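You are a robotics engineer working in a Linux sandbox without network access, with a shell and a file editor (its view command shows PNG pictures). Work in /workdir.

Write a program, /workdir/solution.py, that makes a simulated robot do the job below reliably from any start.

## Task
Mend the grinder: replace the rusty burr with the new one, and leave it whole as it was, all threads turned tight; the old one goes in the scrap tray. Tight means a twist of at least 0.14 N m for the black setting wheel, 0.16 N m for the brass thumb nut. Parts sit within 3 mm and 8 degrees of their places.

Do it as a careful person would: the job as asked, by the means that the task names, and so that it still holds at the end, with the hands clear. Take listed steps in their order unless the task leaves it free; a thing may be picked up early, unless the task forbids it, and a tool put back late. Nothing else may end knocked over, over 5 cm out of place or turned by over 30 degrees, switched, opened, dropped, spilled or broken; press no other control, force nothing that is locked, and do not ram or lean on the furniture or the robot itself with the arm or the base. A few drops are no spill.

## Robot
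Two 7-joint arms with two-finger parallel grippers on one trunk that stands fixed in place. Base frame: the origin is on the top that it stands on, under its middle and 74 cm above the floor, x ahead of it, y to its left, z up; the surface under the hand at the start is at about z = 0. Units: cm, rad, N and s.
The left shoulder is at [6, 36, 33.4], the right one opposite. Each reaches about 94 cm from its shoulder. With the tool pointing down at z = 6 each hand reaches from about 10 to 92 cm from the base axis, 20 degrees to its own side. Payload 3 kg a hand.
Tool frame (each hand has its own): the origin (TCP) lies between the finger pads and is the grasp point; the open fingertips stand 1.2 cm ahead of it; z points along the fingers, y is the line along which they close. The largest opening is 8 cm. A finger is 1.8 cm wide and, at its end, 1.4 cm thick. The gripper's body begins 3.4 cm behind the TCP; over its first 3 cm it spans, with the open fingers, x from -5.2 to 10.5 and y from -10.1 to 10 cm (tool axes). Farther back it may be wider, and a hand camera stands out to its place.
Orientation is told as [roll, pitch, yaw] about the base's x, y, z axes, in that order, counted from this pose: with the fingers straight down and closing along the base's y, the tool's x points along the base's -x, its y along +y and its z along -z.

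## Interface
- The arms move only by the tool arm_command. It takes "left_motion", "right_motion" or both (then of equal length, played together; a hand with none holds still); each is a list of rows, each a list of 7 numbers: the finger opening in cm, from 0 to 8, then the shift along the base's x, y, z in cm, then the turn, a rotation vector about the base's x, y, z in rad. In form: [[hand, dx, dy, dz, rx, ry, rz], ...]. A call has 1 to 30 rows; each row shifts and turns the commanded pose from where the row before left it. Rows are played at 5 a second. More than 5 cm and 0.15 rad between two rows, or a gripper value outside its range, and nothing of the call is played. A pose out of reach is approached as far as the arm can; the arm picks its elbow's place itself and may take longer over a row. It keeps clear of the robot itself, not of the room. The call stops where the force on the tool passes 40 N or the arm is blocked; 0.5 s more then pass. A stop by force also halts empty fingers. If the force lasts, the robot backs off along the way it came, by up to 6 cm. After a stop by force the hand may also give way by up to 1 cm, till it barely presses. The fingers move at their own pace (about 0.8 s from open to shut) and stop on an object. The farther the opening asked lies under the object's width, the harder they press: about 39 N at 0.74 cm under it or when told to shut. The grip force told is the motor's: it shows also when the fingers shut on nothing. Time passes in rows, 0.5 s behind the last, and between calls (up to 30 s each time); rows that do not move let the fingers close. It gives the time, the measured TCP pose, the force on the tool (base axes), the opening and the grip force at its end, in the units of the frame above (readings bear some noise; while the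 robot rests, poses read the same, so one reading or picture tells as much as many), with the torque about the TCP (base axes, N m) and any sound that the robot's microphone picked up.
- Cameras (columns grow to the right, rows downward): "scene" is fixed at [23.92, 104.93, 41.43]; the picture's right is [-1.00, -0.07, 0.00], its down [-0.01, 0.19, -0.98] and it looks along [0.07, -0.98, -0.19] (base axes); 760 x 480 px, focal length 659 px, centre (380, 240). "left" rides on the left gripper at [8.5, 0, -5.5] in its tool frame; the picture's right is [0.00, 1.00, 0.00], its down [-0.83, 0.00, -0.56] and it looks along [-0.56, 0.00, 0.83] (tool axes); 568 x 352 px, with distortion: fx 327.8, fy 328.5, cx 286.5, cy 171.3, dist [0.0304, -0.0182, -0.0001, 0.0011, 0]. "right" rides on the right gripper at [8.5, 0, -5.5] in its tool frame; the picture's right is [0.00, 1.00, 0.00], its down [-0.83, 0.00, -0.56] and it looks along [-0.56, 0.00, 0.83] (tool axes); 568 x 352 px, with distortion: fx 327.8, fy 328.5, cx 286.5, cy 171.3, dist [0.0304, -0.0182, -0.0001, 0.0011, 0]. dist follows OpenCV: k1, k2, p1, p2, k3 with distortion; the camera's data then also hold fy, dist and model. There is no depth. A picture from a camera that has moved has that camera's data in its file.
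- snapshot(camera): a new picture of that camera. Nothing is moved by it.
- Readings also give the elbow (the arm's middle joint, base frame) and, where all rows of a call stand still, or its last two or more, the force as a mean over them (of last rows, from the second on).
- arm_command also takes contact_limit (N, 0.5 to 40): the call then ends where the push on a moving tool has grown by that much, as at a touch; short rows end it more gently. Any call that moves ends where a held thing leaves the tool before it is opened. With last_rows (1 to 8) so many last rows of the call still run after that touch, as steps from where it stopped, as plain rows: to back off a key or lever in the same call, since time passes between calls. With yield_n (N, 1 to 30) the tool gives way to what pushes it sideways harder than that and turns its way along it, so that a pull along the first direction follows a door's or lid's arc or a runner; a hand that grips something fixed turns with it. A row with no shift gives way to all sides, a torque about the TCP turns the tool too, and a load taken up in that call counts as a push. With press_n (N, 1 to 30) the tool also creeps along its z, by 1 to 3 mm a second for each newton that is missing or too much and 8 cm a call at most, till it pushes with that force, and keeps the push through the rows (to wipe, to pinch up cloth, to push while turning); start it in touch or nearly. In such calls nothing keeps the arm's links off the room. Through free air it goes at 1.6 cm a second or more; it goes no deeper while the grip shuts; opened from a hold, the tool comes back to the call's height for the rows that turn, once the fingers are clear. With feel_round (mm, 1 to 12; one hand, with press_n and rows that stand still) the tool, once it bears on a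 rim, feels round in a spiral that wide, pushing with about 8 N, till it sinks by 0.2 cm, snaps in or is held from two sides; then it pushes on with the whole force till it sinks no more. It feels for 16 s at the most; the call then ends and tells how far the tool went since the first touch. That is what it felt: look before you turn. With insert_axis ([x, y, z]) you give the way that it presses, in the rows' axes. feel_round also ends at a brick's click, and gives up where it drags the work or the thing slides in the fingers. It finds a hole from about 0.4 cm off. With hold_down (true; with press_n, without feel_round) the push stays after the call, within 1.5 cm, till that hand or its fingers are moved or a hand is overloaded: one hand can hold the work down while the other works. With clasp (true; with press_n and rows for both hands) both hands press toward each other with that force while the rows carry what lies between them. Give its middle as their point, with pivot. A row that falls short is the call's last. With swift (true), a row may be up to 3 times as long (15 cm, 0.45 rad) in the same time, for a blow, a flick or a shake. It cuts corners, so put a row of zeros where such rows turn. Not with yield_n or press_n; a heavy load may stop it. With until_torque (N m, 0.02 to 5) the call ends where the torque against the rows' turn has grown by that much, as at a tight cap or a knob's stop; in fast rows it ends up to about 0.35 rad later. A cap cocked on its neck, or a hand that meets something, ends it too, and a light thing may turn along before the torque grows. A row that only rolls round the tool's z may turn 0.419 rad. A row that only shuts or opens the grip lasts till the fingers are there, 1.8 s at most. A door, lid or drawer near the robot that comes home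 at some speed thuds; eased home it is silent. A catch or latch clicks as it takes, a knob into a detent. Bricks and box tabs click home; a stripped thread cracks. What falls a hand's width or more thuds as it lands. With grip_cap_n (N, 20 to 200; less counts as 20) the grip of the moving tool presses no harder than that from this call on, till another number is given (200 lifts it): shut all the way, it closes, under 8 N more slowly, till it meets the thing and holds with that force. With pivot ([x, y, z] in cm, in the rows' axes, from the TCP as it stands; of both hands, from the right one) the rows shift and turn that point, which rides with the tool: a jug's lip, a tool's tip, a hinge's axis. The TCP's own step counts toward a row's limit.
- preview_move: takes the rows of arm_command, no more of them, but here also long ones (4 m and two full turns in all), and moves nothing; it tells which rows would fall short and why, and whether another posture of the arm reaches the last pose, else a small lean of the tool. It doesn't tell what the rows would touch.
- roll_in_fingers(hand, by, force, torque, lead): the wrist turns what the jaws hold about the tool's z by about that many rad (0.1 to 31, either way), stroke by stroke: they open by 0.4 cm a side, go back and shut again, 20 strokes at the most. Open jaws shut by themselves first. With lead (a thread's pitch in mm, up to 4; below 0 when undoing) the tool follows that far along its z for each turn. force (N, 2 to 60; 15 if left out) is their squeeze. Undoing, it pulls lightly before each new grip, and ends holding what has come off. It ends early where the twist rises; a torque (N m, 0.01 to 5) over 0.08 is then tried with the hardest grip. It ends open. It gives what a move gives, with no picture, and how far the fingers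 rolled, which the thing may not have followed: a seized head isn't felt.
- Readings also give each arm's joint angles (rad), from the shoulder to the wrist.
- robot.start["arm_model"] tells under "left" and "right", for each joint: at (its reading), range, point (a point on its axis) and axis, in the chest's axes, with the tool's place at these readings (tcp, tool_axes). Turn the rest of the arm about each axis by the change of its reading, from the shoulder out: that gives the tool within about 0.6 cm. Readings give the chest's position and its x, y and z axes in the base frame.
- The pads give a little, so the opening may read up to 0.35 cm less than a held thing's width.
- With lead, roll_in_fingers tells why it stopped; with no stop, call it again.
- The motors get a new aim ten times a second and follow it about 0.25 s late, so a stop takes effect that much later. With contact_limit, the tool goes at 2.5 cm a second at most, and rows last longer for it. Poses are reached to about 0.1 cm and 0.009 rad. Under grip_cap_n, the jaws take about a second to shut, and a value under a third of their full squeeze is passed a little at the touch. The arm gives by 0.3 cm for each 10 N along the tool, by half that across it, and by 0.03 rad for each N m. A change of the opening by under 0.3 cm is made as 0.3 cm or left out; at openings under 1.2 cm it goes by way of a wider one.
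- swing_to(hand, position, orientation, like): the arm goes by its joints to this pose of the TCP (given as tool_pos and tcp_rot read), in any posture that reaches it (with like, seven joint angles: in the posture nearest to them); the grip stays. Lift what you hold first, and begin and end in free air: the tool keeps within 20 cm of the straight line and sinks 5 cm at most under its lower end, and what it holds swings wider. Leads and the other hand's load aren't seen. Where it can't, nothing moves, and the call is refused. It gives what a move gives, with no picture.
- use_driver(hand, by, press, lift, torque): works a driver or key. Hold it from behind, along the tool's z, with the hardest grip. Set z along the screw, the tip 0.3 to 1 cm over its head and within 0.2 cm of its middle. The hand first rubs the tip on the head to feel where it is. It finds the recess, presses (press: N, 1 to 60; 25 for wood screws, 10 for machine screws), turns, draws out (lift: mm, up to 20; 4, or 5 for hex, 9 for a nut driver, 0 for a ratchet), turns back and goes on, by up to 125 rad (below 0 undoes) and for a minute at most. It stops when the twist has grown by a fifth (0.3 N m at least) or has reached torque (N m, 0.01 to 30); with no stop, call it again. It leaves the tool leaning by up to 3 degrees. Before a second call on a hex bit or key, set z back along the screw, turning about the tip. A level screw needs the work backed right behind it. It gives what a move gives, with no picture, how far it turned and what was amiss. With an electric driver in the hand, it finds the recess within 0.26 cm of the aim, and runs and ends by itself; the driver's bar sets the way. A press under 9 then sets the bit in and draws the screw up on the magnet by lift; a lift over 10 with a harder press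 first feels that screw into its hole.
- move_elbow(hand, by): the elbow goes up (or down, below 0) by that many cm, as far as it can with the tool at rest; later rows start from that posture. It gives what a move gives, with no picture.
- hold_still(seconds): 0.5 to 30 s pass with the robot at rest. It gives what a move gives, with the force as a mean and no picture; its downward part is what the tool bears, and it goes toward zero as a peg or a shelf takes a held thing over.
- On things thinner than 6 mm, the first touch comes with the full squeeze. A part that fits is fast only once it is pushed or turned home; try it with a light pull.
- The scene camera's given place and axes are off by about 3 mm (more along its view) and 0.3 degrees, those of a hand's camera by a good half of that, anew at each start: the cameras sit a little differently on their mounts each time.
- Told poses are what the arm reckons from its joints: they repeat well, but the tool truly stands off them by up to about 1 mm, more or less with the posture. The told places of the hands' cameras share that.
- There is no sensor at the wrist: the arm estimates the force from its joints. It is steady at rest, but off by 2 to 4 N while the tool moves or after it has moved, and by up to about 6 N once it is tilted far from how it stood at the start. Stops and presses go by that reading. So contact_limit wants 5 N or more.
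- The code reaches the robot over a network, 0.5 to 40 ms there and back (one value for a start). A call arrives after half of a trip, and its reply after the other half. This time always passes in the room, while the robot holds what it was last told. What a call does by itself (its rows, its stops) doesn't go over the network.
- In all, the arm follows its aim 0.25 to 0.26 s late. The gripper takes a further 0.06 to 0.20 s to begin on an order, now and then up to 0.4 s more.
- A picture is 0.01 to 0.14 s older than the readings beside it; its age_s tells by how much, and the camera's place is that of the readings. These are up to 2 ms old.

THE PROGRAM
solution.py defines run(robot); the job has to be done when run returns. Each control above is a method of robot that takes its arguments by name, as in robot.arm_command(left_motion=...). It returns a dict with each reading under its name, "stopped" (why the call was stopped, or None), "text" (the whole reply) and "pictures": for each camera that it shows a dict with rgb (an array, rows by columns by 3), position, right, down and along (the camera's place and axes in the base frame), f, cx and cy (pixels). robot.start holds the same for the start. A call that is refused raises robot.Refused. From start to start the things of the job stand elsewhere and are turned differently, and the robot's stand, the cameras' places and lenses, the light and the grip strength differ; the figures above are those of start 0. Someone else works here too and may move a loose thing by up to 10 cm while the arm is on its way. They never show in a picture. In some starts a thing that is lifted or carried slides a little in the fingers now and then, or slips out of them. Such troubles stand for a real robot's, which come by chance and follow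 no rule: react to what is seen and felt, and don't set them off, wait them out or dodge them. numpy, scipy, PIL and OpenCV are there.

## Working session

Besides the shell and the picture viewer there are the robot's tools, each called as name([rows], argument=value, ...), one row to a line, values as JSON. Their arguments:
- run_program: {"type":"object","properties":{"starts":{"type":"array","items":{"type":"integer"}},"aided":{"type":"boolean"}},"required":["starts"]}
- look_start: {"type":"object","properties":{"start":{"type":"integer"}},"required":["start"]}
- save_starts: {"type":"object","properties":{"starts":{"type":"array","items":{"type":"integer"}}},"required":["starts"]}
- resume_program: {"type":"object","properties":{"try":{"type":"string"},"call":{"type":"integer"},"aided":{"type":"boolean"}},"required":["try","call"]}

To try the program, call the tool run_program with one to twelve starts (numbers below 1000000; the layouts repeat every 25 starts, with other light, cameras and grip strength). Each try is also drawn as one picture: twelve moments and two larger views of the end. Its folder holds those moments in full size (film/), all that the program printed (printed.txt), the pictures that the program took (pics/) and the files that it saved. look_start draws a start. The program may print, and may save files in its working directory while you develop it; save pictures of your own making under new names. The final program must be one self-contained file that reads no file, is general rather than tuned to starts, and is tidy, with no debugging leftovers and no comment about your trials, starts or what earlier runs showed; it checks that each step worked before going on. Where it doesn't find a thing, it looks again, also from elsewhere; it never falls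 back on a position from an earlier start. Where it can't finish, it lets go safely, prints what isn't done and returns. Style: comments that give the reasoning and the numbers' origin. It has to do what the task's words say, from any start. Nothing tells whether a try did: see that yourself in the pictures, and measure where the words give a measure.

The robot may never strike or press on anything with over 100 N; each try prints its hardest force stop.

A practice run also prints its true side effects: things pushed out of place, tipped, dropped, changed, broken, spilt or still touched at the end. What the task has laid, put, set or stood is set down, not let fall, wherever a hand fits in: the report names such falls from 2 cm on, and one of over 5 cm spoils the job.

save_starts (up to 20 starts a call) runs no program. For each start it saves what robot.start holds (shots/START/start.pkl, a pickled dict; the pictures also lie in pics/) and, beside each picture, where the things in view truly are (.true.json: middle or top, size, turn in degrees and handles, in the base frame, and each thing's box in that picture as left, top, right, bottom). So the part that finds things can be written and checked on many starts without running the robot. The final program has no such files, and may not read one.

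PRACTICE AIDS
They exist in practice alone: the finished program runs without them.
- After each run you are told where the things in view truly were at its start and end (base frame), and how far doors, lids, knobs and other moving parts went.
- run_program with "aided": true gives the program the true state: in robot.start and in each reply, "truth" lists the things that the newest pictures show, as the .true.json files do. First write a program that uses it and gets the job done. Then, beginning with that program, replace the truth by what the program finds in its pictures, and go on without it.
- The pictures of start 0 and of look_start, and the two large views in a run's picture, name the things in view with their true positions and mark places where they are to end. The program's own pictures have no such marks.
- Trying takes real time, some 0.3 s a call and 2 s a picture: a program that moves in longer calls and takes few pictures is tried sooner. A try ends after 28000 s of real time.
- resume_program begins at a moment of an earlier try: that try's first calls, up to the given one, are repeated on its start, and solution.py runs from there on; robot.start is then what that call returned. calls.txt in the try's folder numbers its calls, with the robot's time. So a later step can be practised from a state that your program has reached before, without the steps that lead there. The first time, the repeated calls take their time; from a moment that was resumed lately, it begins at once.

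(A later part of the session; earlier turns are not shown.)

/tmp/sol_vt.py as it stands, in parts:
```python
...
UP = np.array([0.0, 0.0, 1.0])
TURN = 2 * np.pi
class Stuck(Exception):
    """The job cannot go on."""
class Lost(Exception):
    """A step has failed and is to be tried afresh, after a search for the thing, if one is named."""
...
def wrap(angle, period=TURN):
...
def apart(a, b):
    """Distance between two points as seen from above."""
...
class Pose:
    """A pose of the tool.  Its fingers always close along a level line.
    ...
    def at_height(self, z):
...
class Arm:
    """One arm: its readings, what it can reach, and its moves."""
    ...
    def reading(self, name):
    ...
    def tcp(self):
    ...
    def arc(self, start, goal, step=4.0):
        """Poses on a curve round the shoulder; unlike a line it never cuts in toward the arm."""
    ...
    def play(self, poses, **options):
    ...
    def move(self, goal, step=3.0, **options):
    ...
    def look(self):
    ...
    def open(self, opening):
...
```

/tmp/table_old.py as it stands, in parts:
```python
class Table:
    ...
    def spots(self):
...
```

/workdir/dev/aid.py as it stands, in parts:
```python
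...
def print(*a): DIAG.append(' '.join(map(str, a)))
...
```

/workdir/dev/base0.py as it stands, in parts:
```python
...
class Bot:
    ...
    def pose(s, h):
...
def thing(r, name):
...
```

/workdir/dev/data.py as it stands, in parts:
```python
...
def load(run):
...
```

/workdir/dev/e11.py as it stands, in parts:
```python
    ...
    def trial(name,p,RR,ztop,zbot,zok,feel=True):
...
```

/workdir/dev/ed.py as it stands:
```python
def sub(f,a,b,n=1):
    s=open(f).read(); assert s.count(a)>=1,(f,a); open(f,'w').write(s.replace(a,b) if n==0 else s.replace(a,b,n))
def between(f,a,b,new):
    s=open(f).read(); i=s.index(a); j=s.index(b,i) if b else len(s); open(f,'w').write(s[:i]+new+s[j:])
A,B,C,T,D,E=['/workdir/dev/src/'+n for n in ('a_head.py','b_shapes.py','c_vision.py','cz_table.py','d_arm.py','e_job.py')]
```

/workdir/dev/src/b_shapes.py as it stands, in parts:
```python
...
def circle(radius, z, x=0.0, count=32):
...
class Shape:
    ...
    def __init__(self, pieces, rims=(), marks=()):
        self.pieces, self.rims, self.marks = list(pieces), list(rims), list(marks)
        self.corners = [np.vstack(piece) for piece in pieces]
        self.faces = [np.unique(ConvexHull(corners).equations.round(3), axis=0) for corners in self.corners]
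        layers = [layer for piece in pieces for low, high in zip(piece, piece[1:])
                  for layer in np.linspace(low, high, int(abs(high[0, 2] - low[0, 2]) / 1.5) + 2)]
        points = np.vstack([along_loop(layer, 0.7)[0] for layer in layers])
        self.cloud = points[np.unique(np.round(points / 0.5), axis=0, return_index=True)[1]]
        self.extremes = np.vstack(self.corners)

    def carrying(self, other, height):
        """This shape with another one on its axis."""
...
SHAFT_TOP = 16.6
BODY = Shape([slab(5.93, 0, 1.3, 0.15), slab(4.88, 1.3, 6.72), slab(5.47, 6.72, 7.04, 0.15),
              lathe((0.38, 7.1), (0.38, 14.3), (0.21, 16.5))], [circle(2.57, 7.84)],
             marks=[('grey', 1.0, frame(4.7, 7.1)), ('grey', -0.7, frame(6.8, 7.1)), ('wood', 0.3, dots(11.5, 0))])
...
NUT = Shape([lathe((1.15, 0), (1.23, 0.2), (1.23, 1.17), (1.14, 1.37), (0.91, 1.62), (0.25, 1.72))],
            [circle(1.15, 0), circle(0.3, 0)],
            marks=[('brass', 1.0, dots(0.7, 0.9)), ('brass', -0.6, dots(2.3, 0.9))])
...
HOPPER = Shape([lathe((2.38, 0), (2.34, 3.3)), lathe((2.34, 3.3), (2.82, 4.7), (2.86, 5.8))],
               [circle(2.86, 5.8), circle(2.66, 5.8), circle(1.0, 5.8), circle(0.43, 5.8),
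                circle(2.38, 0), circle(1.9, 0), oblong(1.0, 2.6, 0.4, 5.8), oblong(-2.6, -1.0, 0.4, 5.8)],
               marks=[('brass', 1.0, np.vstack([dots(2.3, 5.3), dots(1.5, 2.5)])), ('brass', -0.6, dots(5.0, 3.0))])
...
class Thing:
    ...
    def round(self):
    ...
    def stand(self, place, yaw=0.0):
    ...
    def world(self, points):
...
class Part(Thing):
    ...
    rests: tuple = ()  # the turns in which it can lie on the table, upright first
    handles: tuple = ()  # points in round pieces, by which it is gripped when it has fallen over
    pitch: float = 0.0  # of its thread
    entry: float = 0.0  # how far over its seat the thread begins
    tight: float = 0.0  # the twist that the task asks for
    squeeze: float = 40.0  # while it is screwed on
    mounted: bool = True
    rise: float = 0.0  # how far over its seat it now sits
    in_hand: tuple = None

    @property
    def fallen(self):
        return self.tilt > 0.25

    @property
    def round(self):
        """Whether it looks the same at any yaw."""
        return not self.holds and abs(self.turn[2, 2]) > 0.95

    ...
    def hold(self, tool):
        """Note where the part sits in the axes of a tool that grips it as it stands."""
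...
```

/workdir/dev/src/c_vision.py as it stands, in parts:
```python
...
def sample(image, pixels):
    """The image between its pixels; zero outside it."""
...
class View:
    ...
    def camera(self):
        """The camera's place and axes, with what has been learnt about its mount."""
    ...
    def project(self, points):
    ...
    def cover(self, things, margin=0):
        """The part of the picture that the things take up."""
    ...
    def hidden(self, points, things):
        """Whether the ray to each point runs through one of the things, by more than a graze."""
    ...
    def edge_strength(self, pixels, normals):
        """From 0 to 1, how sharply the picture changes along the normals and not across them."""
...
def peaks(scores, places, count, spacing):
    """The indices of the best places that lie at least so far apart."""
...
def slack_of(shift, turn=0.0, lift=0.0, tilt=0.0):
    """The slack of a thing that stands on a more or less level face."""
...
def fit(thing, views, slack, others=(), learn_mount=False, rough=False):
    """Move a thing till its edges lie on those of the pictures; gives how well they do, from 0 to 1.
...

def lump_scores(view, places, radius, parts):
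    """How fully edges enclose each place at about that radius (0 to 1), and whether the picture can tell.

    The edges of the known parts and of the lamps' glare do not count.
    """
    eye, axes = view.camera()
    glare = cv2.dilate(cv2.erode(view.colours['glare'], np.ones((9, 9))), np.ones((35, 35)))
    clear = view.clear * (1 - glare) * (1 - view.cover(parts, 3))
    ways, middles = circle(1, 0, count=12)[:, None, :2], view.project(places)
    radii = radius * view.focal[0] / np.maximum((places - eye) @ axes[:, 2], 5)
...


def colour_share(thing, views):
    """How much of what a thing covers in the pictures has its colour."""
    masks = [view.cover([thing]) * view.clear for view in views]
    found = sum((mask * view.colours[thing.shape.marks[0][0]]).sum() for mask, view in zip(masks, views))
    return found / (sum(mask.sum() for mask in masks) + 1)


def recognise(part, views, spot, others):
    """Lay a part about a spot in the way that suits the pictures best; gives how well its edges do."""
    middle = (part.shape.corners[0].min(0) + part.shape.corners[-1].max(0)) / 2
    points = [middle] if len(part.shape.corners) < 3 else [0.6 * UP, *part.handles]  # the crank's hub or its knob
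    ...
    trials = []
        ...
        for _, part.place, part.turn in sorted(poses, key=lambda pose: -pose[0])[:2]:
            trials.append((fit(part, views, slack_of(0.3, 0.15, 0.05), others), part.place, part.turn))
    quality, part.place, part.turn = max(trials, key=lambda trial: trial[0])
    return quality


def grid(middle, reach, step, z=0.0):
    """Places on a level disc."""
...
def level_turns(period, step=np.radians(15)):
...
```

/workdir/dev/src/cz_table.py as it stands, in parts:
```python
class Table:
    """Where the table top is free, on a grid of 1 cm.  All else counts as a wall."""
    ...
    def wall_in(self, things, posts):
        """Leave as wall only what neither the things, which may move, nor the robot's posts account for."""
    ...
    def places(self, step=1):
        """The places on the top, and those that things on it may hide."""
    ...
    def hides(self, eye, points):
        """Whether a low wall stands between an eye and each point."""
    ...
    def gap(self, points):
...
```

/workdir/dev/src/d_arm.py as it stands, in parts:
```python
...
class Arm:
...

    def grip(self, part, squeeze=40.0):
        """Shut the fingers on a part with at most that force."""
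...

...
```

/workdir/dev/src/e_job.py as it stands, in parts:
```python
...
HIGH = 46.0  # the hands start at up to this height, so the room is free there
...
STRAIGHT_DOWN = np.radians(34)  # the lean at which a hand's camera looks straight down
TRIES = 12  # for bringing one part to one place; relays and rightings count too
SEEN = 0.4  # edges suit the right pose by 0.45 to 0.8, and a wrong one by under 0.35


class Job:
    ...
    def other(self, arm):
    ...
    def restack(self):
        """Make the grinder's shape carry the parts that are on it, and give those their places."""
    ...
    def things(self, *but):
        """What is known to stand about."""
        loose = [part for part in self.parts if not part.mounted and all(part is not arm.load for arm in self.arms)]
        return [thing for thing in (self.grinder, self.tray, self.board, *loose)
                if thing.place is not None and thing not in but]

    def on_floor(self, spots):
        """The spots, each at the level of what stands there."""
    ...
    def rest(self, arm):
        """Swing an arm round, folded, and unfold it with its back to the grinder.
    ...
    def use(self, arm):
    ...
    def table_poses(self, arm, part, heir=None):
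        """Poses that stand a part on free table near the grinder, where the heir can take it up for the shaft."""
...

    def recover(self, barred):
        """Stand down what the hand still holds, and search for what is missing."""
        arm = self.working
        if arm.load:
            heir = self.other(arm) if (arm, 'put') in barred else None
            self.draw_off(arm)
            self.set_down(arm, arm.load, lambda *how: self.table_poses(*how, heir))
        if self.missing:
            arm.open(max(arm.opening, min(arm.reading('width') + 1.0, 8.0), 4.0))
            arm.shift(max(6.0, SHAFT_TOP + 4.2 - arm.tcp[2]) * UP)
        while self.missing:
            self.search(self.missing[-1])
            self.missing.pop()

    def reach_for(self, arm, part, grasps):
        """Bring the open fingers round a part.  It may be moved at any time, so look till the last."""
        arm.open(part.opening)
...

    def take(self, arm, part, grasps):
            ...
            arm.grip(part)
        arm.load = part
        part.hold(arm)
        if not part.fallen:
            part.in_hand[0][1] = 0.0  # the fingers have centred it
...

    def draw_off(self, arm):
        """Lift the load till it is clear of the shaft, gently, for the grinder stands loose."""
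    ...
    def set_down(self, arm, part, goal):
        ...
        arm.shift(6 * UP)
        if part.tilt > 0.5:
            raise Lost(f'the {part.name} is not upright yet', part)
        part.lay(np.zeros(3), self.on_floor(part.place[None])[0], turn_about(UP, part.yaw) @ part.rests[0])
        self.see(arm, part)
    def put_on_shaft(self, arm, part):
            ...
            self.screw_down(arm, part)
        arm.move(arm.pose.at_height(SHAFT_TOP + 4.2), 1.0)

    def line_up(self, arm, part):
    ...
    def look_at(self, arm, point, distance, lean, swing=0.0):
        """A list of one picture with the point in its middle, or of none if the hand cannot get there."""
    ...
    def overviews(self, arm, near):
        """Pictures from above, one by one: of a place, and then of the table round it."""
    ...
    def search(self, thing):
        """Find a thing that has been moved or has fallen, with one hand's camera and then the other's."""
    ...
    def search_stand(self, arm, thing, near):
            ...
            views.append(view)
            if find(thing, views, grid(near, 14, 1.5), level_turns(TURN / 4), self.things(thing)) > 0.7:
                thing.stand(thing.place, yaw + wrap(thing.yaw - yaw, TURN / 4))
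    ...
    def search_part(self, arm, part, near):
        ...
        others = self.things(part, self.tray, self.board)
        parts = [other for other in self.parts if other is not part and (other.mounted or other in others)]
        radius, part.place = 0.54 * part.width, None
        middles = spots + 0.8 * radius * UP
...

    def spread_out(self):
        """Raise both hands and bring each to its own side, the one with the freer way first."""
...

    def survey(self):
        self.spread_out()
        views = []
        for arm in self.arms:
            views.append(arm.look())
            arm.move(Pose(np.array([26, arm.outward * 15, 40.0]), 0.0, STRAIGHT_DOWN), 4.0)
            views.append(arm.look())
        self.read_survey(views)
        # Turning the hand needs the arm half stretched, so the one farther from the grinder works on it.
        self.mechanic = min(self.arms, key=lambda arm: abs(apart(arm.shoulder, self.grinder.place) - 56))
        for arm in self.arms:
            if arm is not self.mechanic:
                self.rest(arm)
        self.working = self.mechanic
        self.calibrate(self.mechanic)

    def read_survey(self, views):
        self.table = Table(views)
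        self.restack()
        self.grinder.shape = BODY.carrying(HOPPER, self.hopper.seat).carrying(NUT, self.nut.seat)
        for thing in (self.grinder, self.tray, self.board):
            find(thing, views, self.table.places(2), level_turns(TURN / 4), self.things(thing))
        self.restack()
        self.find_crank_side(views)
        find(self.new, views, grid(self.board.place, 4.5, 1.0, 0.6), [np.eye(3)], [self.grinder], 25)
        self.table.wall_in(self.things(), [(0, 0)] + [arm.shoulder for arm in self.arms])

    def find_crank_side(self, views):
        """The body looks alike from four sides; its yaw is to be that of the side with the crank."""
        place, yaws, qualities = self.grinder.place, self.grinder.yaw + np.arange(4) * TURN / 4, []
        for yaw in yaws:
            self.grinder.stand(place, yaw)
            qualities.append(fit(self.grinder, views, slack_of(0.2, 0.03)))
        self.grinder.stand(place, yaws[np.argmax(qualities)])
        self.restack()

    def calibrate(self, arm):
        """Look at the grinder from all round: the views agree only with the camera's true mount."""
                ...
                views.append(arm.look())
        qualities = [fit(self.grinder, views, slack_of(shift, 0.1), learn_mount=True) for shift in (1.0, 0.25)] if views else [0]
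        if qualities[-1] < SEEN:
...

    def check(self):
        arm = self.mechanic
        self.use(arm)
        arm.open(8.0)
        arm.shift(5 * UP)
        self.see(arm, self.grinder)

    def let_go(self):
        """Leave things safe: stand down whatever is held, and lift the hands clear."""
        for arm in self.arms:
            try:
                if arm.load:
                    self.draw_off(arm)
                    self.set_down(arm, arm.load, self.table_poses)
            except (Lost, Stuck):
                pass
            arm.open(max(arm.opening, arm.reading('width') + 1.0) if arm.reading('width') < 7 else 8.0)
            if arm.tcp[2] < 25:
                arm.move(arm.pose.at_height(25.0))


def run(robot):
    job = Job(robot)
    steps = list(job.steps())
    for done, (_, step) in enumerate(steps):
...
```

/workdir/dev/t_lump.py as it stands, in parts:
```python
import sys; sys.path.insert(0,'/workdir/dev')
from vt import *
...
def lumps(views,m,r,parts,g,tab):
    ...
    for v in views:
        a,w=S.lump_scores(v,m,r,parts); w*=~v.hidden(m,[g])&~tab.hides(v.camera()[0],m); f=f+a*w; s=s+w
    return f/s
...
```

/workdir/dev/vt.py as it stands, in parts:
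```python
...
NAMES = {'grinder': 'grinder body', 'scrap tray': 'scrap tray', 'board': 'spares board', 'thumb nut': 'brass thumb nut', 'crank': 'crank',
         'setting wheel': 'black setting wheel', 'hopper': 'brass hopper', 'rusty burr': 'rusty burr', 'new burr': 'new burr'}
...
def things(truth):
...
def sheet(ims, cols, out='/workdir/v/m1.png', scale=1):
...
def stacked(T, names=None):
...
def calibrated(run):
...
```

```bash
cd /workdir; cp -r dev/src /tmp/src_1400; cat > /tmp/e1.py <<'EOF'
import sys; sys.path.insert(0,'/workdir/dev')
from ed import *
between(C,"def lump_scores","def colour_share",'''def lump_scores(view, places, part, known):
    """How much each place looks like a lump of a part's size and colour, and whether the picture can tell.

    The known parts and the lamps' glare do not count.
    """
    eye, axes = view.camera()
    glare = cv2.dilate(cv2.erode(view.colours['glare'], np.ones((9, 9))), np.ones((35, 35)))
    clear = view.clear * (1 - glare) * (1 - view.cover(known, 3))
    ways, middles = circle(1, 0, count=12)[:, None, :2], view.project(places)
    radii = 0.54 * part.width * view.focal[0] / np.maximum((places - eye) @ axes[:, 2], 5)
    rings = lambda *sizes: middles[:, None, None] + ways * np.multiply.outer(radii, sizes)[:, None, :, None]
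    pixels = rings(*np.linspace(0.7, 1.4, 10))
    strengths = (view.edge_strength(pixels, ways) * sample(clear, pixels)).max(2)
    edges = np.sort(strengths, axis=1)[:, :8].mean(1)  # a straight edge fills only the best third
    inside, outside = (sample(view.colours[part.shape.colour] * clear, rings(*sizes)).mean((1, 2)) for sizes in ((0.3, 0.7), (1.9,)))
    return edges + 0.4 * np.maximum(inside - outside, 0), sample(clear, middles)


''')
sub(C,"view.colours[thing.shape.marks[0][0]]","view.colours[thing.shape.colour]")
sub(B,"""        self.corners = [np.vstack(piece)""","""        self.colour = marks[0][0] if marks else None
        self.corners = [np.vstack(piece)""")
sub(C,"""            trials.append((fit(part, views, slack_of(0.3, 0.15, 0.05), others), part.place, part.turn))
    quality, part.place, part.turn = max(trials, key=lambda trial: trial[0])
    return quality
""","""            quality = fit(part, views, slack_of(0.3, 0.15, 0.05), others)
            trials.append((quality - 0.03 * part.fallen, part.place, part.turn))  # in doubt, it stands upright
    quality, part.place, part.turn = max(trials, key=lambda trial: trial[0])
    return quality + 0.3 * colour_share(part, views)
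""")
sub(C,"""gives how well its edges do.\"\"\"
    middle""","""gives how well its edges and colour do.\"\"\"
    middle""")
sub(E,"""        loose = [part for part in self.parts if not part.mounted and all(part is not arm.load for arm in self.arms)]
""","""        away = self.missing + [arm.load for arm in self.arms]
        loose = [part for part in self.parts if not part.mounted and part not in away]
""")
sub(E,"SEEN = 0.4  # edges suit the right pose by 0.45 to 0.8, and a wrong one by under 0.35\n",
"""SEEN = 0.4  # edges suit the right pose by 0.45 to 0.8, and bare table by under 0.35
LUMP = 0.5  # a part scores 0.6 or more as a lump, the table's grain and other things' edges under 0.4
KNOWN = 0.58  # edges and colour together, of a part that is searched for
""")
between(E,"        radius, part.place = 0.54","    def spread_out",'''        middles = spots + 0.43 * part.width * UP
        found, seen, views = np.zeros(len(spots)), np.full(len(spots), 0.1), []
        for view in self.overviews(arm, near):
            views.append(view)
            scores, shown = lump_scores(view, middles, part, known)
            shown *= ~view.hidden(middles, [self.grinder]) & ~self.table.hides(view.camera()[0], middles)
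            found, seen = found + shown * scores, seen + shown
            for index in peaks(found / seen, spots, 2, part.width):
                if found[index] > LUMP * seen[index]:
                    close = sum((self.look_at(arm, middles[index], 18, lean) for lean in (STRAIGHT_DOWN, 0.0)), [])
                    if recognise(part, close or views, spots[index], others) > KNOWN:
                        return True
                    part.stand(near)
                    found[np.linalg.norm(spots - spots[index], axis=1) < part.width / 2] = -np.inf
        return False

''')
sub(E,"        parts = [other for other in self.parts if other is not part and (other.mounted or other in others)]","        known = [other for other in self.parts if other.mounted or other in others]")
sub(B,"    in_hand: tuple = None\n","    in_hand: tuple = None\n    tumbled: bool = False  # whether it lay fallen when it was gripped\n")
sub(E,"        arm.load = part\n        part.hold(arm)\n","        arm.load, part.tumbled = part, part.fallen\n        part.hold(arm)\n")
sub(E,"""        if part.tilt > 0.5:
            raise Lost(f'the {part.name} is not upright yet', part)
""","""        if part.tumbled:
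            raise Lost(f'the {part.name} has been tipped up and needs a fresh look', part)
""")
EOF
python3 /tmp/e1.py; cat dev/t_survey.py; sed -i 's/a,w=S.lump_scores(v,m,r,parts)/a,w=S.lump_scores(v,m,p,parts)/' dev/t_lump.py; (OMP_NUM_THREADS=1 python3 dev/t_lump.py 0 > /tmp/o1 2>&1 & OMP_NUM_THREADS=1 python3 dev/t_lump.py 1 > /tmp/o2 2>&1; wait; cat /tmp/o1 /tmp/o2 | cut -c1-200 | head -80)
```

```text
import sys; sys.path.insert(0,'/workdir/dev')
from vt import *
import time,glob
ims=[]
for run in sorted(glob.glob('/workdir/runs/020_start*')):
    D=load(run); V=views(D[:4]); T=things(D[-1]['truth']); t0=time.time()
    tab=S.Table(V)
    g=S.Thing('grinder',S.BODY.carrying(S.HOPPER,7.1,0).carrying(S.NUT,15.6,0)); tray=S.Thing('scrap tray',S.TRAY); board=S.Thing('board',S.BOARD)
    s=run[-2:]; known=[]
    for th in (g,tray,board):
        m=S.find(th,V,tab.places(2),S.level_turns(np.pi/2),known); known.append(th)
        t=T.get(th.name)
        s+=' | %s %.2f'%(th.name[:5],m)+(' %s %.1f'%((th.place-t.place)[:2],np.degrees(S.wrap(th.yaw-t.yaw,np.pi/2))) if t else ' at %s'%th.place[:2])
    g.shape=g.shape.carrying(S.CRANK,14.3,0); qs=[]; p,y=g.place,g.yaw
    for k in range(4):
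        g.stand(p,y+k*np.pi/2); qs.append(S.fit(g,V,S.on_level(.2,.03)))
    g.stand(p,y+np.argmax(qs)*np.pi/2)
    s+=' | quad %s %.0f'%(np.array(qs),np.degrees(S.wrap(g.yaw-T.get('grinder',g).yaw)))
    b=S.Thing('new burr',S.BURR); m=S.find(b,V,S.grid(board.place,4,1,0.6),[np.eye(3)],[g],tries=9)
    s+=' | burr %.2f %s'%(m,(b.place-T.get('new burr',board).place)[:2])
    tab.wall_in(known+[b],[(0,0),(6,36),(6,-36)])
    print(s,'%.0fs'%(time.time()-t0),len(tab.walls))
    im=np.zeros(tab.SIZE+(3,),np.uint8); im[tab.gaps>0]=(90,90,90); im[tab.top]=(200,150,90)
    im=cv2.resize(im,None,fx=4,fy=4,interpolation=cv2.INTER_NEAREST)
    px=lambda P:((np.array(P)[...,:2]-tab.CORNER+.5)*4)[...,::-1].astype(np.int32)
    for th in known: cv2.polylines(im,[px(th.world(S.square(5.5,0)))],True,(255,255,255))
    lf=D[-1]['truth'].get('spice grinder leaflet')
    if lf: cv2.polylines(im,[px(lf['centre']+S.oblong(-21,21,9.65,0)@S.turn_about(S.UP,np.radians(lf['yaw'])).T)],True,(0,255,0))
    ims.append(im)
sheet(ims,4,scale=.7)
26 new burr tilt 0 views 2 0 ['0.57 d0.5 (11 6)', '0.53 d12.5 (16 -6)', '0.48 d3.8 (7 7)', '0.48 d4.6 (12 10)'] 0.6s
      q 0.69 col 0.99 tilt 0 off 0.8 1s
      q 0.53 col 0.96 tilt 90 off 11.7 0s
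26 hopper tilt 0 views 1 2 ['1.07 d1.9 (20 -22)', '0.33 d23.4 (-1 -24)', '0.29 d29.8 (-7 -28)', '0.28 d26.0 (4 -3)'] 0.4s
      q 0.88 col 0.72 tilt 0 off 0.2 2s
      q 0.88 col 0.73 tilt 0 off 0.2 4s
      q 0.34 col 0.00 tilt 83 off 23.3 1s
26 setting wheel tilt 0 views 2 0 ['0.98 d0.3 (43 -7)', '0.37 d9.3 (34 -7)', '0.34 d15.9 (28 -13)', '0.30 d12.3 (32 -3)'] 0.6s
      q 0.81 col 0.71 tilt 0 off 0.2 0s
      q 0.49 col 0.49 tilt 90 off 8.7 0s
29 new burr tilt 0 views 2 0 ['0.69 d0.8 (16 7)', '0.50 d12.7 (16 -5)', '0.49 d27.3 (-9 -1)', '0.48 d4.0 (15 3)'] 0.7s
      q 0.69 col 0.80 tilt 90 off 0.5 1s
      q 0.61 col 0.53 tilt 90 off 13.8 0s
29 new burr tilt 0 views 2 0 ['0.70 d0.5 (24 19)', '0.55 d23.5 (22 -4)', '0.54 d26.2 (16 -5)', '0.50 d12.3 (33 10)'] 0.5s
      q 0.65 col 0.23 tilt 0 off 0.1 0s
      q 0.59 col 0.44 tilt 90 off 23.7 0s
36 hopper tilt 83 views 2 2 ['0.78 d0.6 (33 -1)', '0.62 d12.6 (37 10)', '0.32 d8.8 (26 -6)', '0.29 d27.6 (5 -1)'] 0.5s
      q 0.78 col 0.86 tilt 83 off 0.6 2s
      q 0.89 col 0.88 tilt 83 off 0.6 4s
      q 0.32 col 0.00 tilt 83 off 13.4 3s
43 thumb nut tilt 0 views 1 1 ['1.00 d0.3 (38 -23)', '0.27 d23.0 (25 -4)', '0.26 d22.2 (40 -1)', '0.25 d19.7 (43 -4)'] 0.3s
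      q 0.82 col 0.74 tilt 0 off 0.1 0s
      q 0.90 col 0.72 tilt 0 off 0.1 0s
      q 0.17 col 0.00 tilt 0 off 23.4 0s
27 thumb nut tilt 90 views 3 3 ['0.96 d0.1 (27 -24)', '0.31 d20.9 (47 -30)', '0.30 d30.7 (58 -21)', '0.29 d20.7 (36 -5)'] 1.0s
      q 0.83 col 0.84 tilt 90 off 0.2 0s
      q 0.79 col 0.84 tilt 90 off 0.2 0s
      q 0.34 col 0.00 tilt 0 off 21.8 0s
31 hopper tilt 180 views 2 3 ['1.15 d1.6 (35 -9)', '0.36 d17.3 (44 5)', '0.34 d4.8 (31 -5)', '0.33 d30.3 (36 21)'] 0.5s
      q 0.87 col 0.82 tilt 180 off 0.1 3s
      q 0.83 col 0.80 tilt 180 off 0.1 4s
      q 0.31 col 0.00 tilt 83 off 17.3 2s
34 crank tilt 2 views 2 0 ['0.93 d3.9 (29 -22)', '0.63 d0.5 (25 -20)', '0.49 d3.4 (22 -19)', '0.41 d27.4 (44 0)'] 0.7s
      q 0.85 col 0.68 tilt 2 off 1.2 2s
      q 0.42 col 0.22 tilt 90 off 4.1 2s
34 crank tilt 2 views 1 1 ['0.88 d3.6 (29 -27)', '0.50 d2.2 (26 -32)', '0.36 d32.6 (49 -6)', '0.34 d33.8 (43 0)'] 0.4s
      q 0.77 col 0.58 tilt 2 off 1.3 1s
      q 0.74 col 0.47 tilt 2 off 1.3 3s
      q 0.63 col 0.55 tilt 2 off 0.8 1s
37 crank tilt 2 views 2 0 ['1.13 d4.0 (22 -6)', '0.70 d0.6 (21 -2)', '0.47 d27.6 (-5 2)', '0.46 d2.8 (20 0)'] 0.7s
      q 0.84 col 0.62 tilt 2 off 1.4 2s
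      q 0.57 col 0.48 tilt 90 off 4.5 2s
37 hopper tilt 83 views 2 3 ['0.57 d2.0 (32 9)', '0.32 d28.7 (36 -16)', '0.27 d28.3 (26 -15)', '0.26 d33.1 (30 -21)'] 0.5s
      q 0.48 col 0.64 tilt 0 off 2.5 2s
      q 0.33 col 0.37 tilt 83 off 2.9 5s
      q 0.45 col 0.00 tilt 83 off 29.6 3s
46 new burr tilt 0 views 2 0 ['0.69 d0.7 (14 8)', '0.51 d28.1 (42 1)', '0.50 d16.2 (30 12)', '0.47 d12.0 (16 -4)'] 0.5s
      q 0.89 col 0.86 tilt 0 off 0.0 1s
      q 0.64 col 0.85 tilt 90 off 27.5 1s
```

```bash
cd /workdir; cat > /tmp/t1.py <<'EOF'
import sys; sys.path.insert(0,'/workdir/dev')
from vt import *
ims=[]
for run,name,pts in (('runs/025_start37','hopper',[(32,9,2.5)]),('runs/025_start29','new burr',[(16,-5,1.4),(16,7,1.4),(22,-4,1.4),(33,10,1.4)])):
    D,V=calibrated('/workdir/'+run); idx=[i for i,d in enumerate(D) if 'search' in d['why'] and name in d['tag']]
    print(run,[(i,np.round(D[i]['arm']['tcp'])) for i in idx], D[idx[-1]]['truth'][NAMES[name]])
    for i in idx[:5] if name=='hopper' else idx[:4]:
        im=V[i].rgb.astype(np.uint8).copy()
        for p in pts: cv2.circle(im,tuple(np.clip(V[i].project(np.array(p,float)),-999,999).astype(int)),18,(255,0,0),1)
        ims.append(im)
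sheet(ims,3,scale=.9)
EOF
python3 /tmp/t1.py | cut -c1-600
```

```text
runs/025_start37 [(35, array([34., -4., 26.])), (36, array([34., -4., 26.])), (37, array([33., 12., 12.])), (38, array([33., 12., 12.])), (39, array([33., 12., 12.]))] {'name': 'brass hopper', 'centre': [32.7, 12.0, 2.6], 'size': [5.7, 5.7, 5.9], 'yaw': 103.0, 'tilt': 83, 'foot_top_z': [-1.6, 6.9]}
runs/025_start29 [(25, array([16.,  7., 26.])), (26, array([24.,  7., 26.])), (31, array([24., 19., 26.])), (32, array([24., 19., 26.]))] {'name': 'new burr', 'centre': [24.3, 19.4, 1.3], 'size': [3.3, 3.3, 2.6], 'yaw': -89.0, 'tilt': 0, 'foot_top_z': [0.0, 2.6]}
```

View /workdir/v/m1.png

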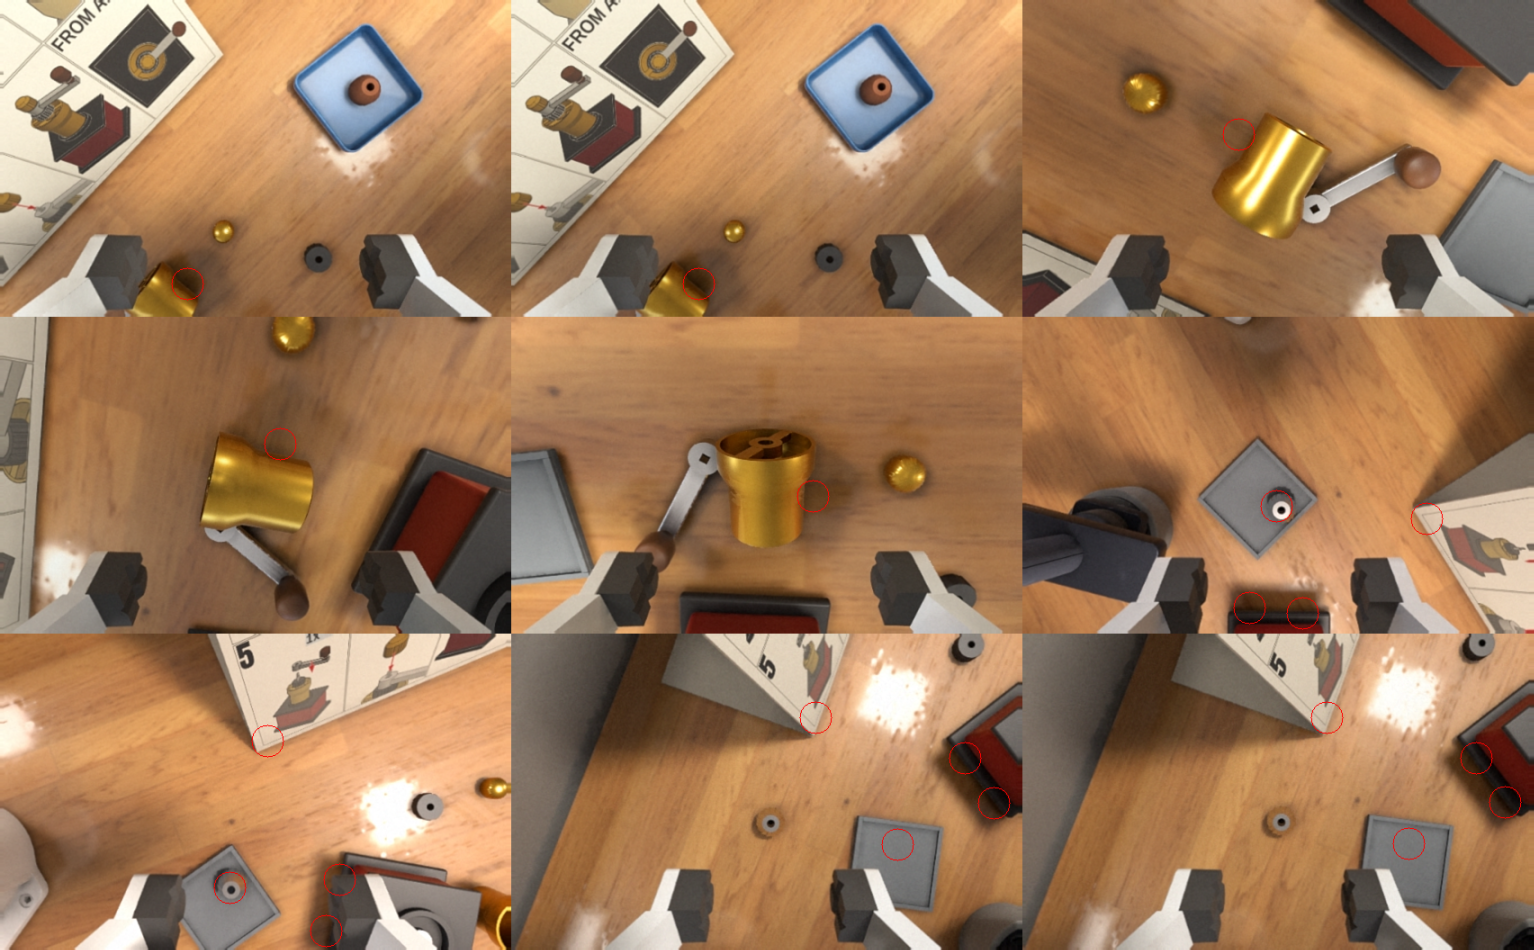

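```bash
cd /workdir; cat > /tmp/e2.py <<'EOF'
import sys; sys.path.insert(0,'/workdir/dev')
from ed import *
between(E,"    def search_part","    def spread_out",'''    def lumps(self, part, views, spots):
        """How much the pictures suggest that a part lies on each of the spots."""
        known = [other for other in self.parts if other.mounted or other in self.things(part)]
        middles, found, seen = spots + 0.43 * part.width * UP, 0.0, 0.1
        for view in views:
            scores, shown = lump_scores(view, middles, part, known)
            shown *= ~view.hidden(middles, [self.grinder]) & ~self.table.hides(view.camera()[0], middles)
            found, seen = found + shown * scores, seen + shown
        return found / seen

    def search_part(self, arm, part, near):
        """Find a loose part: go over each lump on the table that is no known thing, and see if it is that."""
        spots = grid(near, 36, 0.5)
        beside = np.abs((spots - self.grinder.place) @ self.grinder.turn)[:, :2].max(1)
        possible = (self.table.gap(spots) > 0.5) & (np.abs(beside - 6) > 0.8)  # not in a wall, nor on the grinder's edge
        for post, radius in [(np.zeros(3), 5)] + [(other.shoulder, 9) for other in self.arms]:
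            possible &= np.hypot(*(spots - post).T[:2]) > radius
        spots, views = self.on_floor(spots[possible]), []
        for view in self.overviews(arm, near):
            views.append(view)
            scores = self.lumps(part, views, spots)
            for spot in [spots[index] for index in peaks(scores, spots, 2, part.width) if scores[index] > LUMP]:
                close = sum((self.look_at(arm, spot + UP, 18, lean) for lean in (STRAIGHT_DOWN, 0.0)), []) or views
                about = np.linalg.norm(spots - spot, axis=1) < 0.7 * part.width
                again = self.lumps(part, close, spots[about])
                if again.max() > LUMP and recognise(part, close, spots[about][np.argmax(again)],
                                                    self.things(part, self.tray, self.board)) > KNOWN:
                    return True
                part.stand(near)
                spots = spots[~about]
        return False

''')
EOF
python3 /tmp/e2.py; cat > /tmp/t2.py <<'EOF'
import sys; sys.path.insert(0,'/workdir/dev')
from vt import *
for run in sorted(glob.glob('/workdir/runs/025_*')+glob.glob('/workdir/runs/021_start26'))[int(sys.argv[1])::2]:
    D=load(run); idx=[i for i,d in enumerate(D) if 'search' in d['why'] and d['arm']['tcp'][2]<22]
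    if not idx: continue
    D,V=calibrated(run)
    for grp in np.split(idx,np.flatnonzero(np.diff(idx)>1)+1):
        d=D[grp[-1]]; T=things(d['truth']); g=stacked(T); n=next(k for k in NAMES if k in d['tag'] and k!='grinder'); p=T[n]
        true=np.array(d['truth'][NAMES[n]]['centre']); close=[V[i] for i in grp][:2]
        if true[2]>8: continue
        others=[g]+[t for k,t in T.items() if isinstance(t,S.Part) and k!=n and t.place[2]<1]
        spots=S.grid(true+[1.5,1,0],4,.5); f,s=0,.1
        for v in close:
            a,w=S.lump_scores(v,spots+.43*p.width*S.UP,p,[t for k,t in T.items() if isinstance(t,S.Part) and k!=n]); f=f+a*w; s=s+w
        sc=f/s; i=sc.argmax(); q=S.recognise(p,close,spots[i],others)
        print(run[-2:],n,'tilt',p.true_tilt,len(close),'lump %.2f d%.1f q %.2f tilt %.0f off %.1f'%(sc[i],S.apart(spots[i],true),q,np.degrees(p.tilt),S.apart(p.world(p.shape.extremes.mean(0)),true)))
EOF
(OMP_NUM_THREADS=1 python3 /tmp/t2.py 0 > /tmp/o1 2>&1 & OMP_NUM_THREADS=1 python3 /tmp/t2.py 1 > /tmp/o2 2>&1; wait; cat /tmp/o1 /tmp/o2 | cut -c1-200 | head -40)
cat > dev/t_survey.py <<'EOF'
import sys; sys.path.insert(0,'/workdir/dev')
from vt import *
import time
class R:
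    start=pickle.load(open('/workdir/shots/0/start.pkl','rb'))
find=S.find; M=[]
def spy(*a,**k):
    m=find(*a,**k); M.append(m); return m
S.find=spy
for run in sorted(glob.glob('/workdir/runs/020_start*')+glob.glob('/workdir/runs/025_start*'))[int(sys.argv[1])::2]:
    D=load(run); V=views(D[:4]); T=things({**D[-1]['truth'],**D[min(8,len(D)-1)]['truth'],**D[3]['truth']}); t0=time.time(); M.clear()
    j=S.Job(R); j.read_survey(V); s=run[-11:]
    for th,m in zip((j.grinder,j.tray,j.board,j.new),M):
        t=T.get(th.name); s+=' | %s %.2f'%(th.name[:5],m)+(' off %.1f %.0f'%(S.apart(th.place,t.place),np.degrees(S.wrap(th.yaw-t.yaw,np.pi/2 if th is not j.grinder else S.TURN)) * (th is not j.new)) if t else ' ?')
    print(s,'%.0fs'%(time.time()-t0))
EOF
(OMP_NUM_THREADS=1 python3 dev/t_survey.py 0 > /tmp/o1 2>&1 & OMP_NUM_THREADS=1 python3 dev/t_survey.py 1 > /tmp/o2 2>&1; wait; cat /tmp/o1 /tmp/o2 | cut -c1-200 | head -40)
```

```text
26 hopper tilt 0 2 lump 1.12 d2.0 q 0.88 tilt 0 off 0.2
36 hopper tilt 83 2 lump 0.73 d1.6 q 0.89 tilt 83 off 0.6
43 thumb nut tilt 0 1 lump 0.23 d1.0 q 0.90 tilt 0 off 0.1
27 thumb nut tilt 90 2 lump 0.98 d0.0 q 0.79 tilt 90 off 0.2
31 hopper tilt 180 2 lump 0.93 d0.7 q 0.83 tilt 180 off 0.1
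34 crank tilt 2 1 lump 0.72 d3.6 q 0.74 tilt 2 off 1.3
37 hopper tilt 83 2 lump 0.71 d0.5 q 0.79 tilt 83 off 0.6
020_start25 | grind 1.58 off 0.1 -0 | scrap 1.20 off 0.1 0 | board 1.13 ? | new b 1.08 off 0.1 -0 4s
020_start28 | grind 1.41 off 0.2 -1 | scrap 1.16 off 0.3 0 | board 1.19 off 0.2 -1 | new b 1.09 off 0.1 -0 4s
020_start33 | grind 1.45 off 0.1 -0 | scrap 1.11 ? | board 1.11 ? | new b 0.98 off 0.1 -0 4s
020_start38 | grind 1.44 off 0.1 -1 | scrap 1.20 off 0.1 0 | board 1.02 off 0.5 1 | new b 0.95 off 0.4 0 4s
020_start42 | grind 1.43 off 0.3 1 | scrap 1.23 off 0.3 0 | board 1.12 off 0.2 -0 | new b 1.05 off 0.3 0 3s
020_start45 | grind 1.53 off 0.2 -0 | scrap 1.15 off 0.3 0 | board 1.12 off 0.2 -0 | new b 1.07 off 0.3 0 3s
025_start27 | grind 1.45 off 0.2 -0 | scrap 1.16 off 0.3 1 | board 1.12 off 0.2 0 | new b 1.00 off 0.0 -0 4s
025_start31 | grind 1.47 off 0.1 1 | scrap 1.13 off 0.2 1 | board 1.17 off 0.2 -0 | new b 0.97 off 0.3 0 4s
025_start34 | grind 1.42 off 0.1 0 | scrap 1.11 off 0.2 -2 | board 1.09 off 0.1 -0 | new b 0.96 off 0.3 0 4s
025_start37 | grind 1.29 off 0.2 -7 | scrap 1.21 off 0.1 0 | board 1.11 off 0.1 -1 | new b 1.04 off 0.2 -0 4s
025_start41 | grind 1.46 off 0.1 -0 | scrap 1.15 off 0.5 -0 | board 1.17 off 0.1 -0 | new b 1.01 off 0.2 -0 4s
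025_start46 | grind 1.45 off 0.1 -0 | scrap 1.13 off 0.1 -0 | board 1.15 off 0.0 0 | new b 1.04 off 0.1 -0 4s
020_start26 | grind 1.38 off 0.1 0 | scrap 1.12 off 0.1 1 | board 1.12 off 0.2 0 | new b 1.04 off 0.2 -0 5s
020_start30 | grind 1.44 off 0.2 -0 | scrap 1.22 off 0.2 0 | board 1.14 off 0.3 -1 | new b 1.08 off 0.4 -0 3s
020_start35 | grind 1.48 off 0.2 -0 | scrap 1.23 off 0.2 -0 | board 1.09 off 0.8 0 | new b 1.02 off 0.6 0 3s
020_start39 | grind 1.42 off 0.1 -0 | scrap 1.09 ? | board 1.10 ? | new b 1.00 off 0.2 -0 4s
020_start44 | grind 1.47 off 0.1 -1 | scrap 1.20 off 0.0 0 | board 1.10 off 0.3 -0 | new b 1.02 off 0.2 -0 3s
020_start49 | grind 1.49 off 0.3 0 | scrap 1.12 ? | board 1.15 off 0.3 -0 | new b 1.03 off 0.1 0 3s
025_start29 | grind 1.40 off 0.2 0 | scrap 1.16 off 0.4 1 | board 1.08 off 0.4 -0 | new b 0.86 off 0.4 0 3s
025_start32 | grind 1.49 off 0.1 -1 | scrap 1.23 off 0.2 0 | board 1.14 off 0.0 -0 | new b 1.00 off 0.2 -0 3s
025_start36 | grind 1.47 off 0.2 -0 | scrap 1.14 off 0.9 -0 | board 1.14 off 0.2 -1 | new b 1.02 off 0.1 -0 4s
025_start40 | grind 1.54 off 0.2 -0 | scrap 1.12 off 0.6 1 | board 1.14 off 0.3 0 | new b 0.95 off 0.2 -0 3s
025_start43 | grind 1.47 off 0.2 -1 | scrap 1.12 off 0.6 -0 | board 1.13 off 0.1 -0 | new b 0.98 off 0.1 -0 4s
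025_start49 | grind 1.49 off 0.3 0 | scrap 1.11 off 0.4 1 | board 1.13 off 0.3 -0 | new b 1.04 off 0.2 0 3s
```

```bash
cd /workdir; cat > /tmp/e3.py <<'EOF'
import sys; sys.path.insert(0,'/workdir/dev')
from ed import *
sub(E,"""for lean in (STRAIGHT_DOWN, 0.0)), []) or views
""","""for lean in (STRAIGHT_DOWN, 0.0)), [])
""")
sub(E,"again = self.lumps(part, close, spots[about])","again = self.lumps(part, close + views[-1:], spots[about])")
sub(E,"recognise(part, close, spots[about]","recognise(part, close or views, spots[about]")
sub(E,"KNOWN = 0.58  # edges and colour together, of a part that is searched for\n",
"""KNOWN = 0.58  # edges and colour together, of a part that is searched for
FOUND = 0.75  # the merit that find() gives a thing in its right place is 0.85 or more
""")
sub(E,"self.things(thing)) > 0.7:","self.things(thing)) > FOUND:")
between(E,"    def spread_out","    def find_crank_side",'''    def survey(self):
        """Photograph the table with both hands from high up, and from further stations till all is found."""
        for arm in self.arms:
            arm.opening = 8.0
            arm.move(arm.pose.at_height(HIGH))
        stations = [(30, 24, HIGH, 0.15, 0.17), (26, 15, 40, 0.0, STRAIGHT_DOWN),  # x, y, z, yaw and lean of the left hand
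                    (38, 30, HIGH, 0.6, 0.4), (40, 16, HIGH, -0.3, 0.3), (30, 18, 40, 0.4, 0.4)]
        views = []
        for count, (x, y, z, yaw, lean) in enumerate(stations):
            for arm in sorted(self.arms, key=lambda arm: -arm.outward * arm.tcp[1]):  # the one with the freer way first
                arm.play(arm.arc(arm.pose, Pose(np.array([x, arm.outward * y, z], float), arm.outward * yaw, lean)))
            views += [arm.look() for arm in self.arms]
            if count and self.read_survey(views):
                break
        else:
            raise Stuck('the grinder, the tray and the new burr do not all show')
        # Turning the hand needs the arm half stretched, so the one farther from the grinder works on it.
        self.mechanic = min(self.arms, key=lambda arm: abs(apart(arm.shoulder, self.grinder.place) - 56))
        self.rest(self.other(self.mechanic))
        self.working = self.mechanic
        self.calibrate(self.mechanic)

    def read_survey(self, views):
        """Place the things by the pictures; True if each one shows well."""
        self.table = Table(views)
        stands = self.grinder, self.tray, self.board
        self.grinder.shape = BODY.carrying(HOPPER, self.hopper.seat).carrying(NUT, self.nut.seat)
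        merits = [find(thing, views, self.table.places(2), level_turns(TURN / 4), stands[:count])
                  for count, thing in enumerate(stands)]
        self.restack()
        self.find_crank_side(views)
        merits.append(find(self.new, views, grid(self.board.place, 4.5, 1.0, 0.6), [np.eye(3)], [self.grinder], 25))
        self.table.wall_in(self.things(), [(0, 0)] + [arm.shoulder for arm in self.arms])
        return min(merits) > FOUND

''')
sub(E,"fit(self.grinder, views, slack_of(shift, 0.1), learn_mount=True) for shift in (1.0, 0.25)] if views else [0]",
      "fit(self.grinder, views, slack_of(size, size / 5), learn_mount=True) for size in (1.0, 0.3)]")
between(E,"    def check(self)","def run(robot)",'''    def check(self):
        """Look the work over from two sides: is each part at its height, and the crank in line?"""
        arm = self.mechanic
        self.use(arm)
        arm.open(8.0)
        views = sum((self.look_at(arm, self.wheel.place, 24, 0.0, swing) for swing in (0.0, 1.5)), [])
        if fit(self.grinder, views, slack_of(0.3, 0.05)) < SEEN:
            raise Stuck('the grinder does not look whole')
        self.restack()
        for part in (self.hopper, self.crank, self.nut):
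            fit(part, views, slack_of(0.02, 0.0 if part.round else 0.2, 0.4), [other for other in self.parts if other.mounted])
            print(f'{part.name}: {part.place[2] - part.seat:.2f} high, {np.degrees(wrap(part.yaw - self.grinder.yaw)):.1f} deg')

    def let_go(self):
        """Leave things safe: stand down whatever is held, and lift the hands clear."""
        for arm in self.arms:
            for action in (self.stand_down, Arm.withdraw):
                try:
                    action(arm)
                except (Lost, Stuck, self.robot.Refused) as trouble:
                    print(f'While letting go: {trouble}.')


''')
between(E,"    def recover(self","    def reach_for",'''    def recover(self, barred):
        """Stand down what the hand still holds, and search for what is missing."""
        arm = self.working
        self.stand_down(arm, self.other(arm) if (arm, 'put') in barred else None)
        if self.missing:
            arm.withdraw()
        while self.missing:
            self.search(self.missing[-1])
            self.missing.pop()

    def stand_down(self, arm, heir=None):
        if arm.load:
            self.draw_off(arm)
            self.set_down(arm, arm.load, lambda *how: self.table_poses(*how, heir))

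''')
sub(D,"    def grip(self, part",'''    def withdraw(self):
        """Open the fingers, and lift them over the top of the grinder."""
        self.open(min(max(self.opening, self.reading('width') + 1.0, 4.0), 8.0))
        self.move(self.pose.at_height(max(self.pose.tcp[2], SHAFT_TOP + 4.2)), 1.5)

    def grip(self, part''')
sub(E,"        arm.move(arm.pose.at_height(SHAFT_TOP + 4.2), 1.0)\n","        arm.withdraw()\n")
EOF
python3 /tmp/e3.py; grep -n "withdraw" dev/src/*.py
```

```text
dev/src/d_arm.py:209:    def withdraw(self):
dev/src/e_job.py:341:            arm.withdraw()
dev/src/e_job.py:439:        arm.withdraw()
dev/src/e_job.py:732:            for action in (self.stand_down, Arm.withdraw):
```

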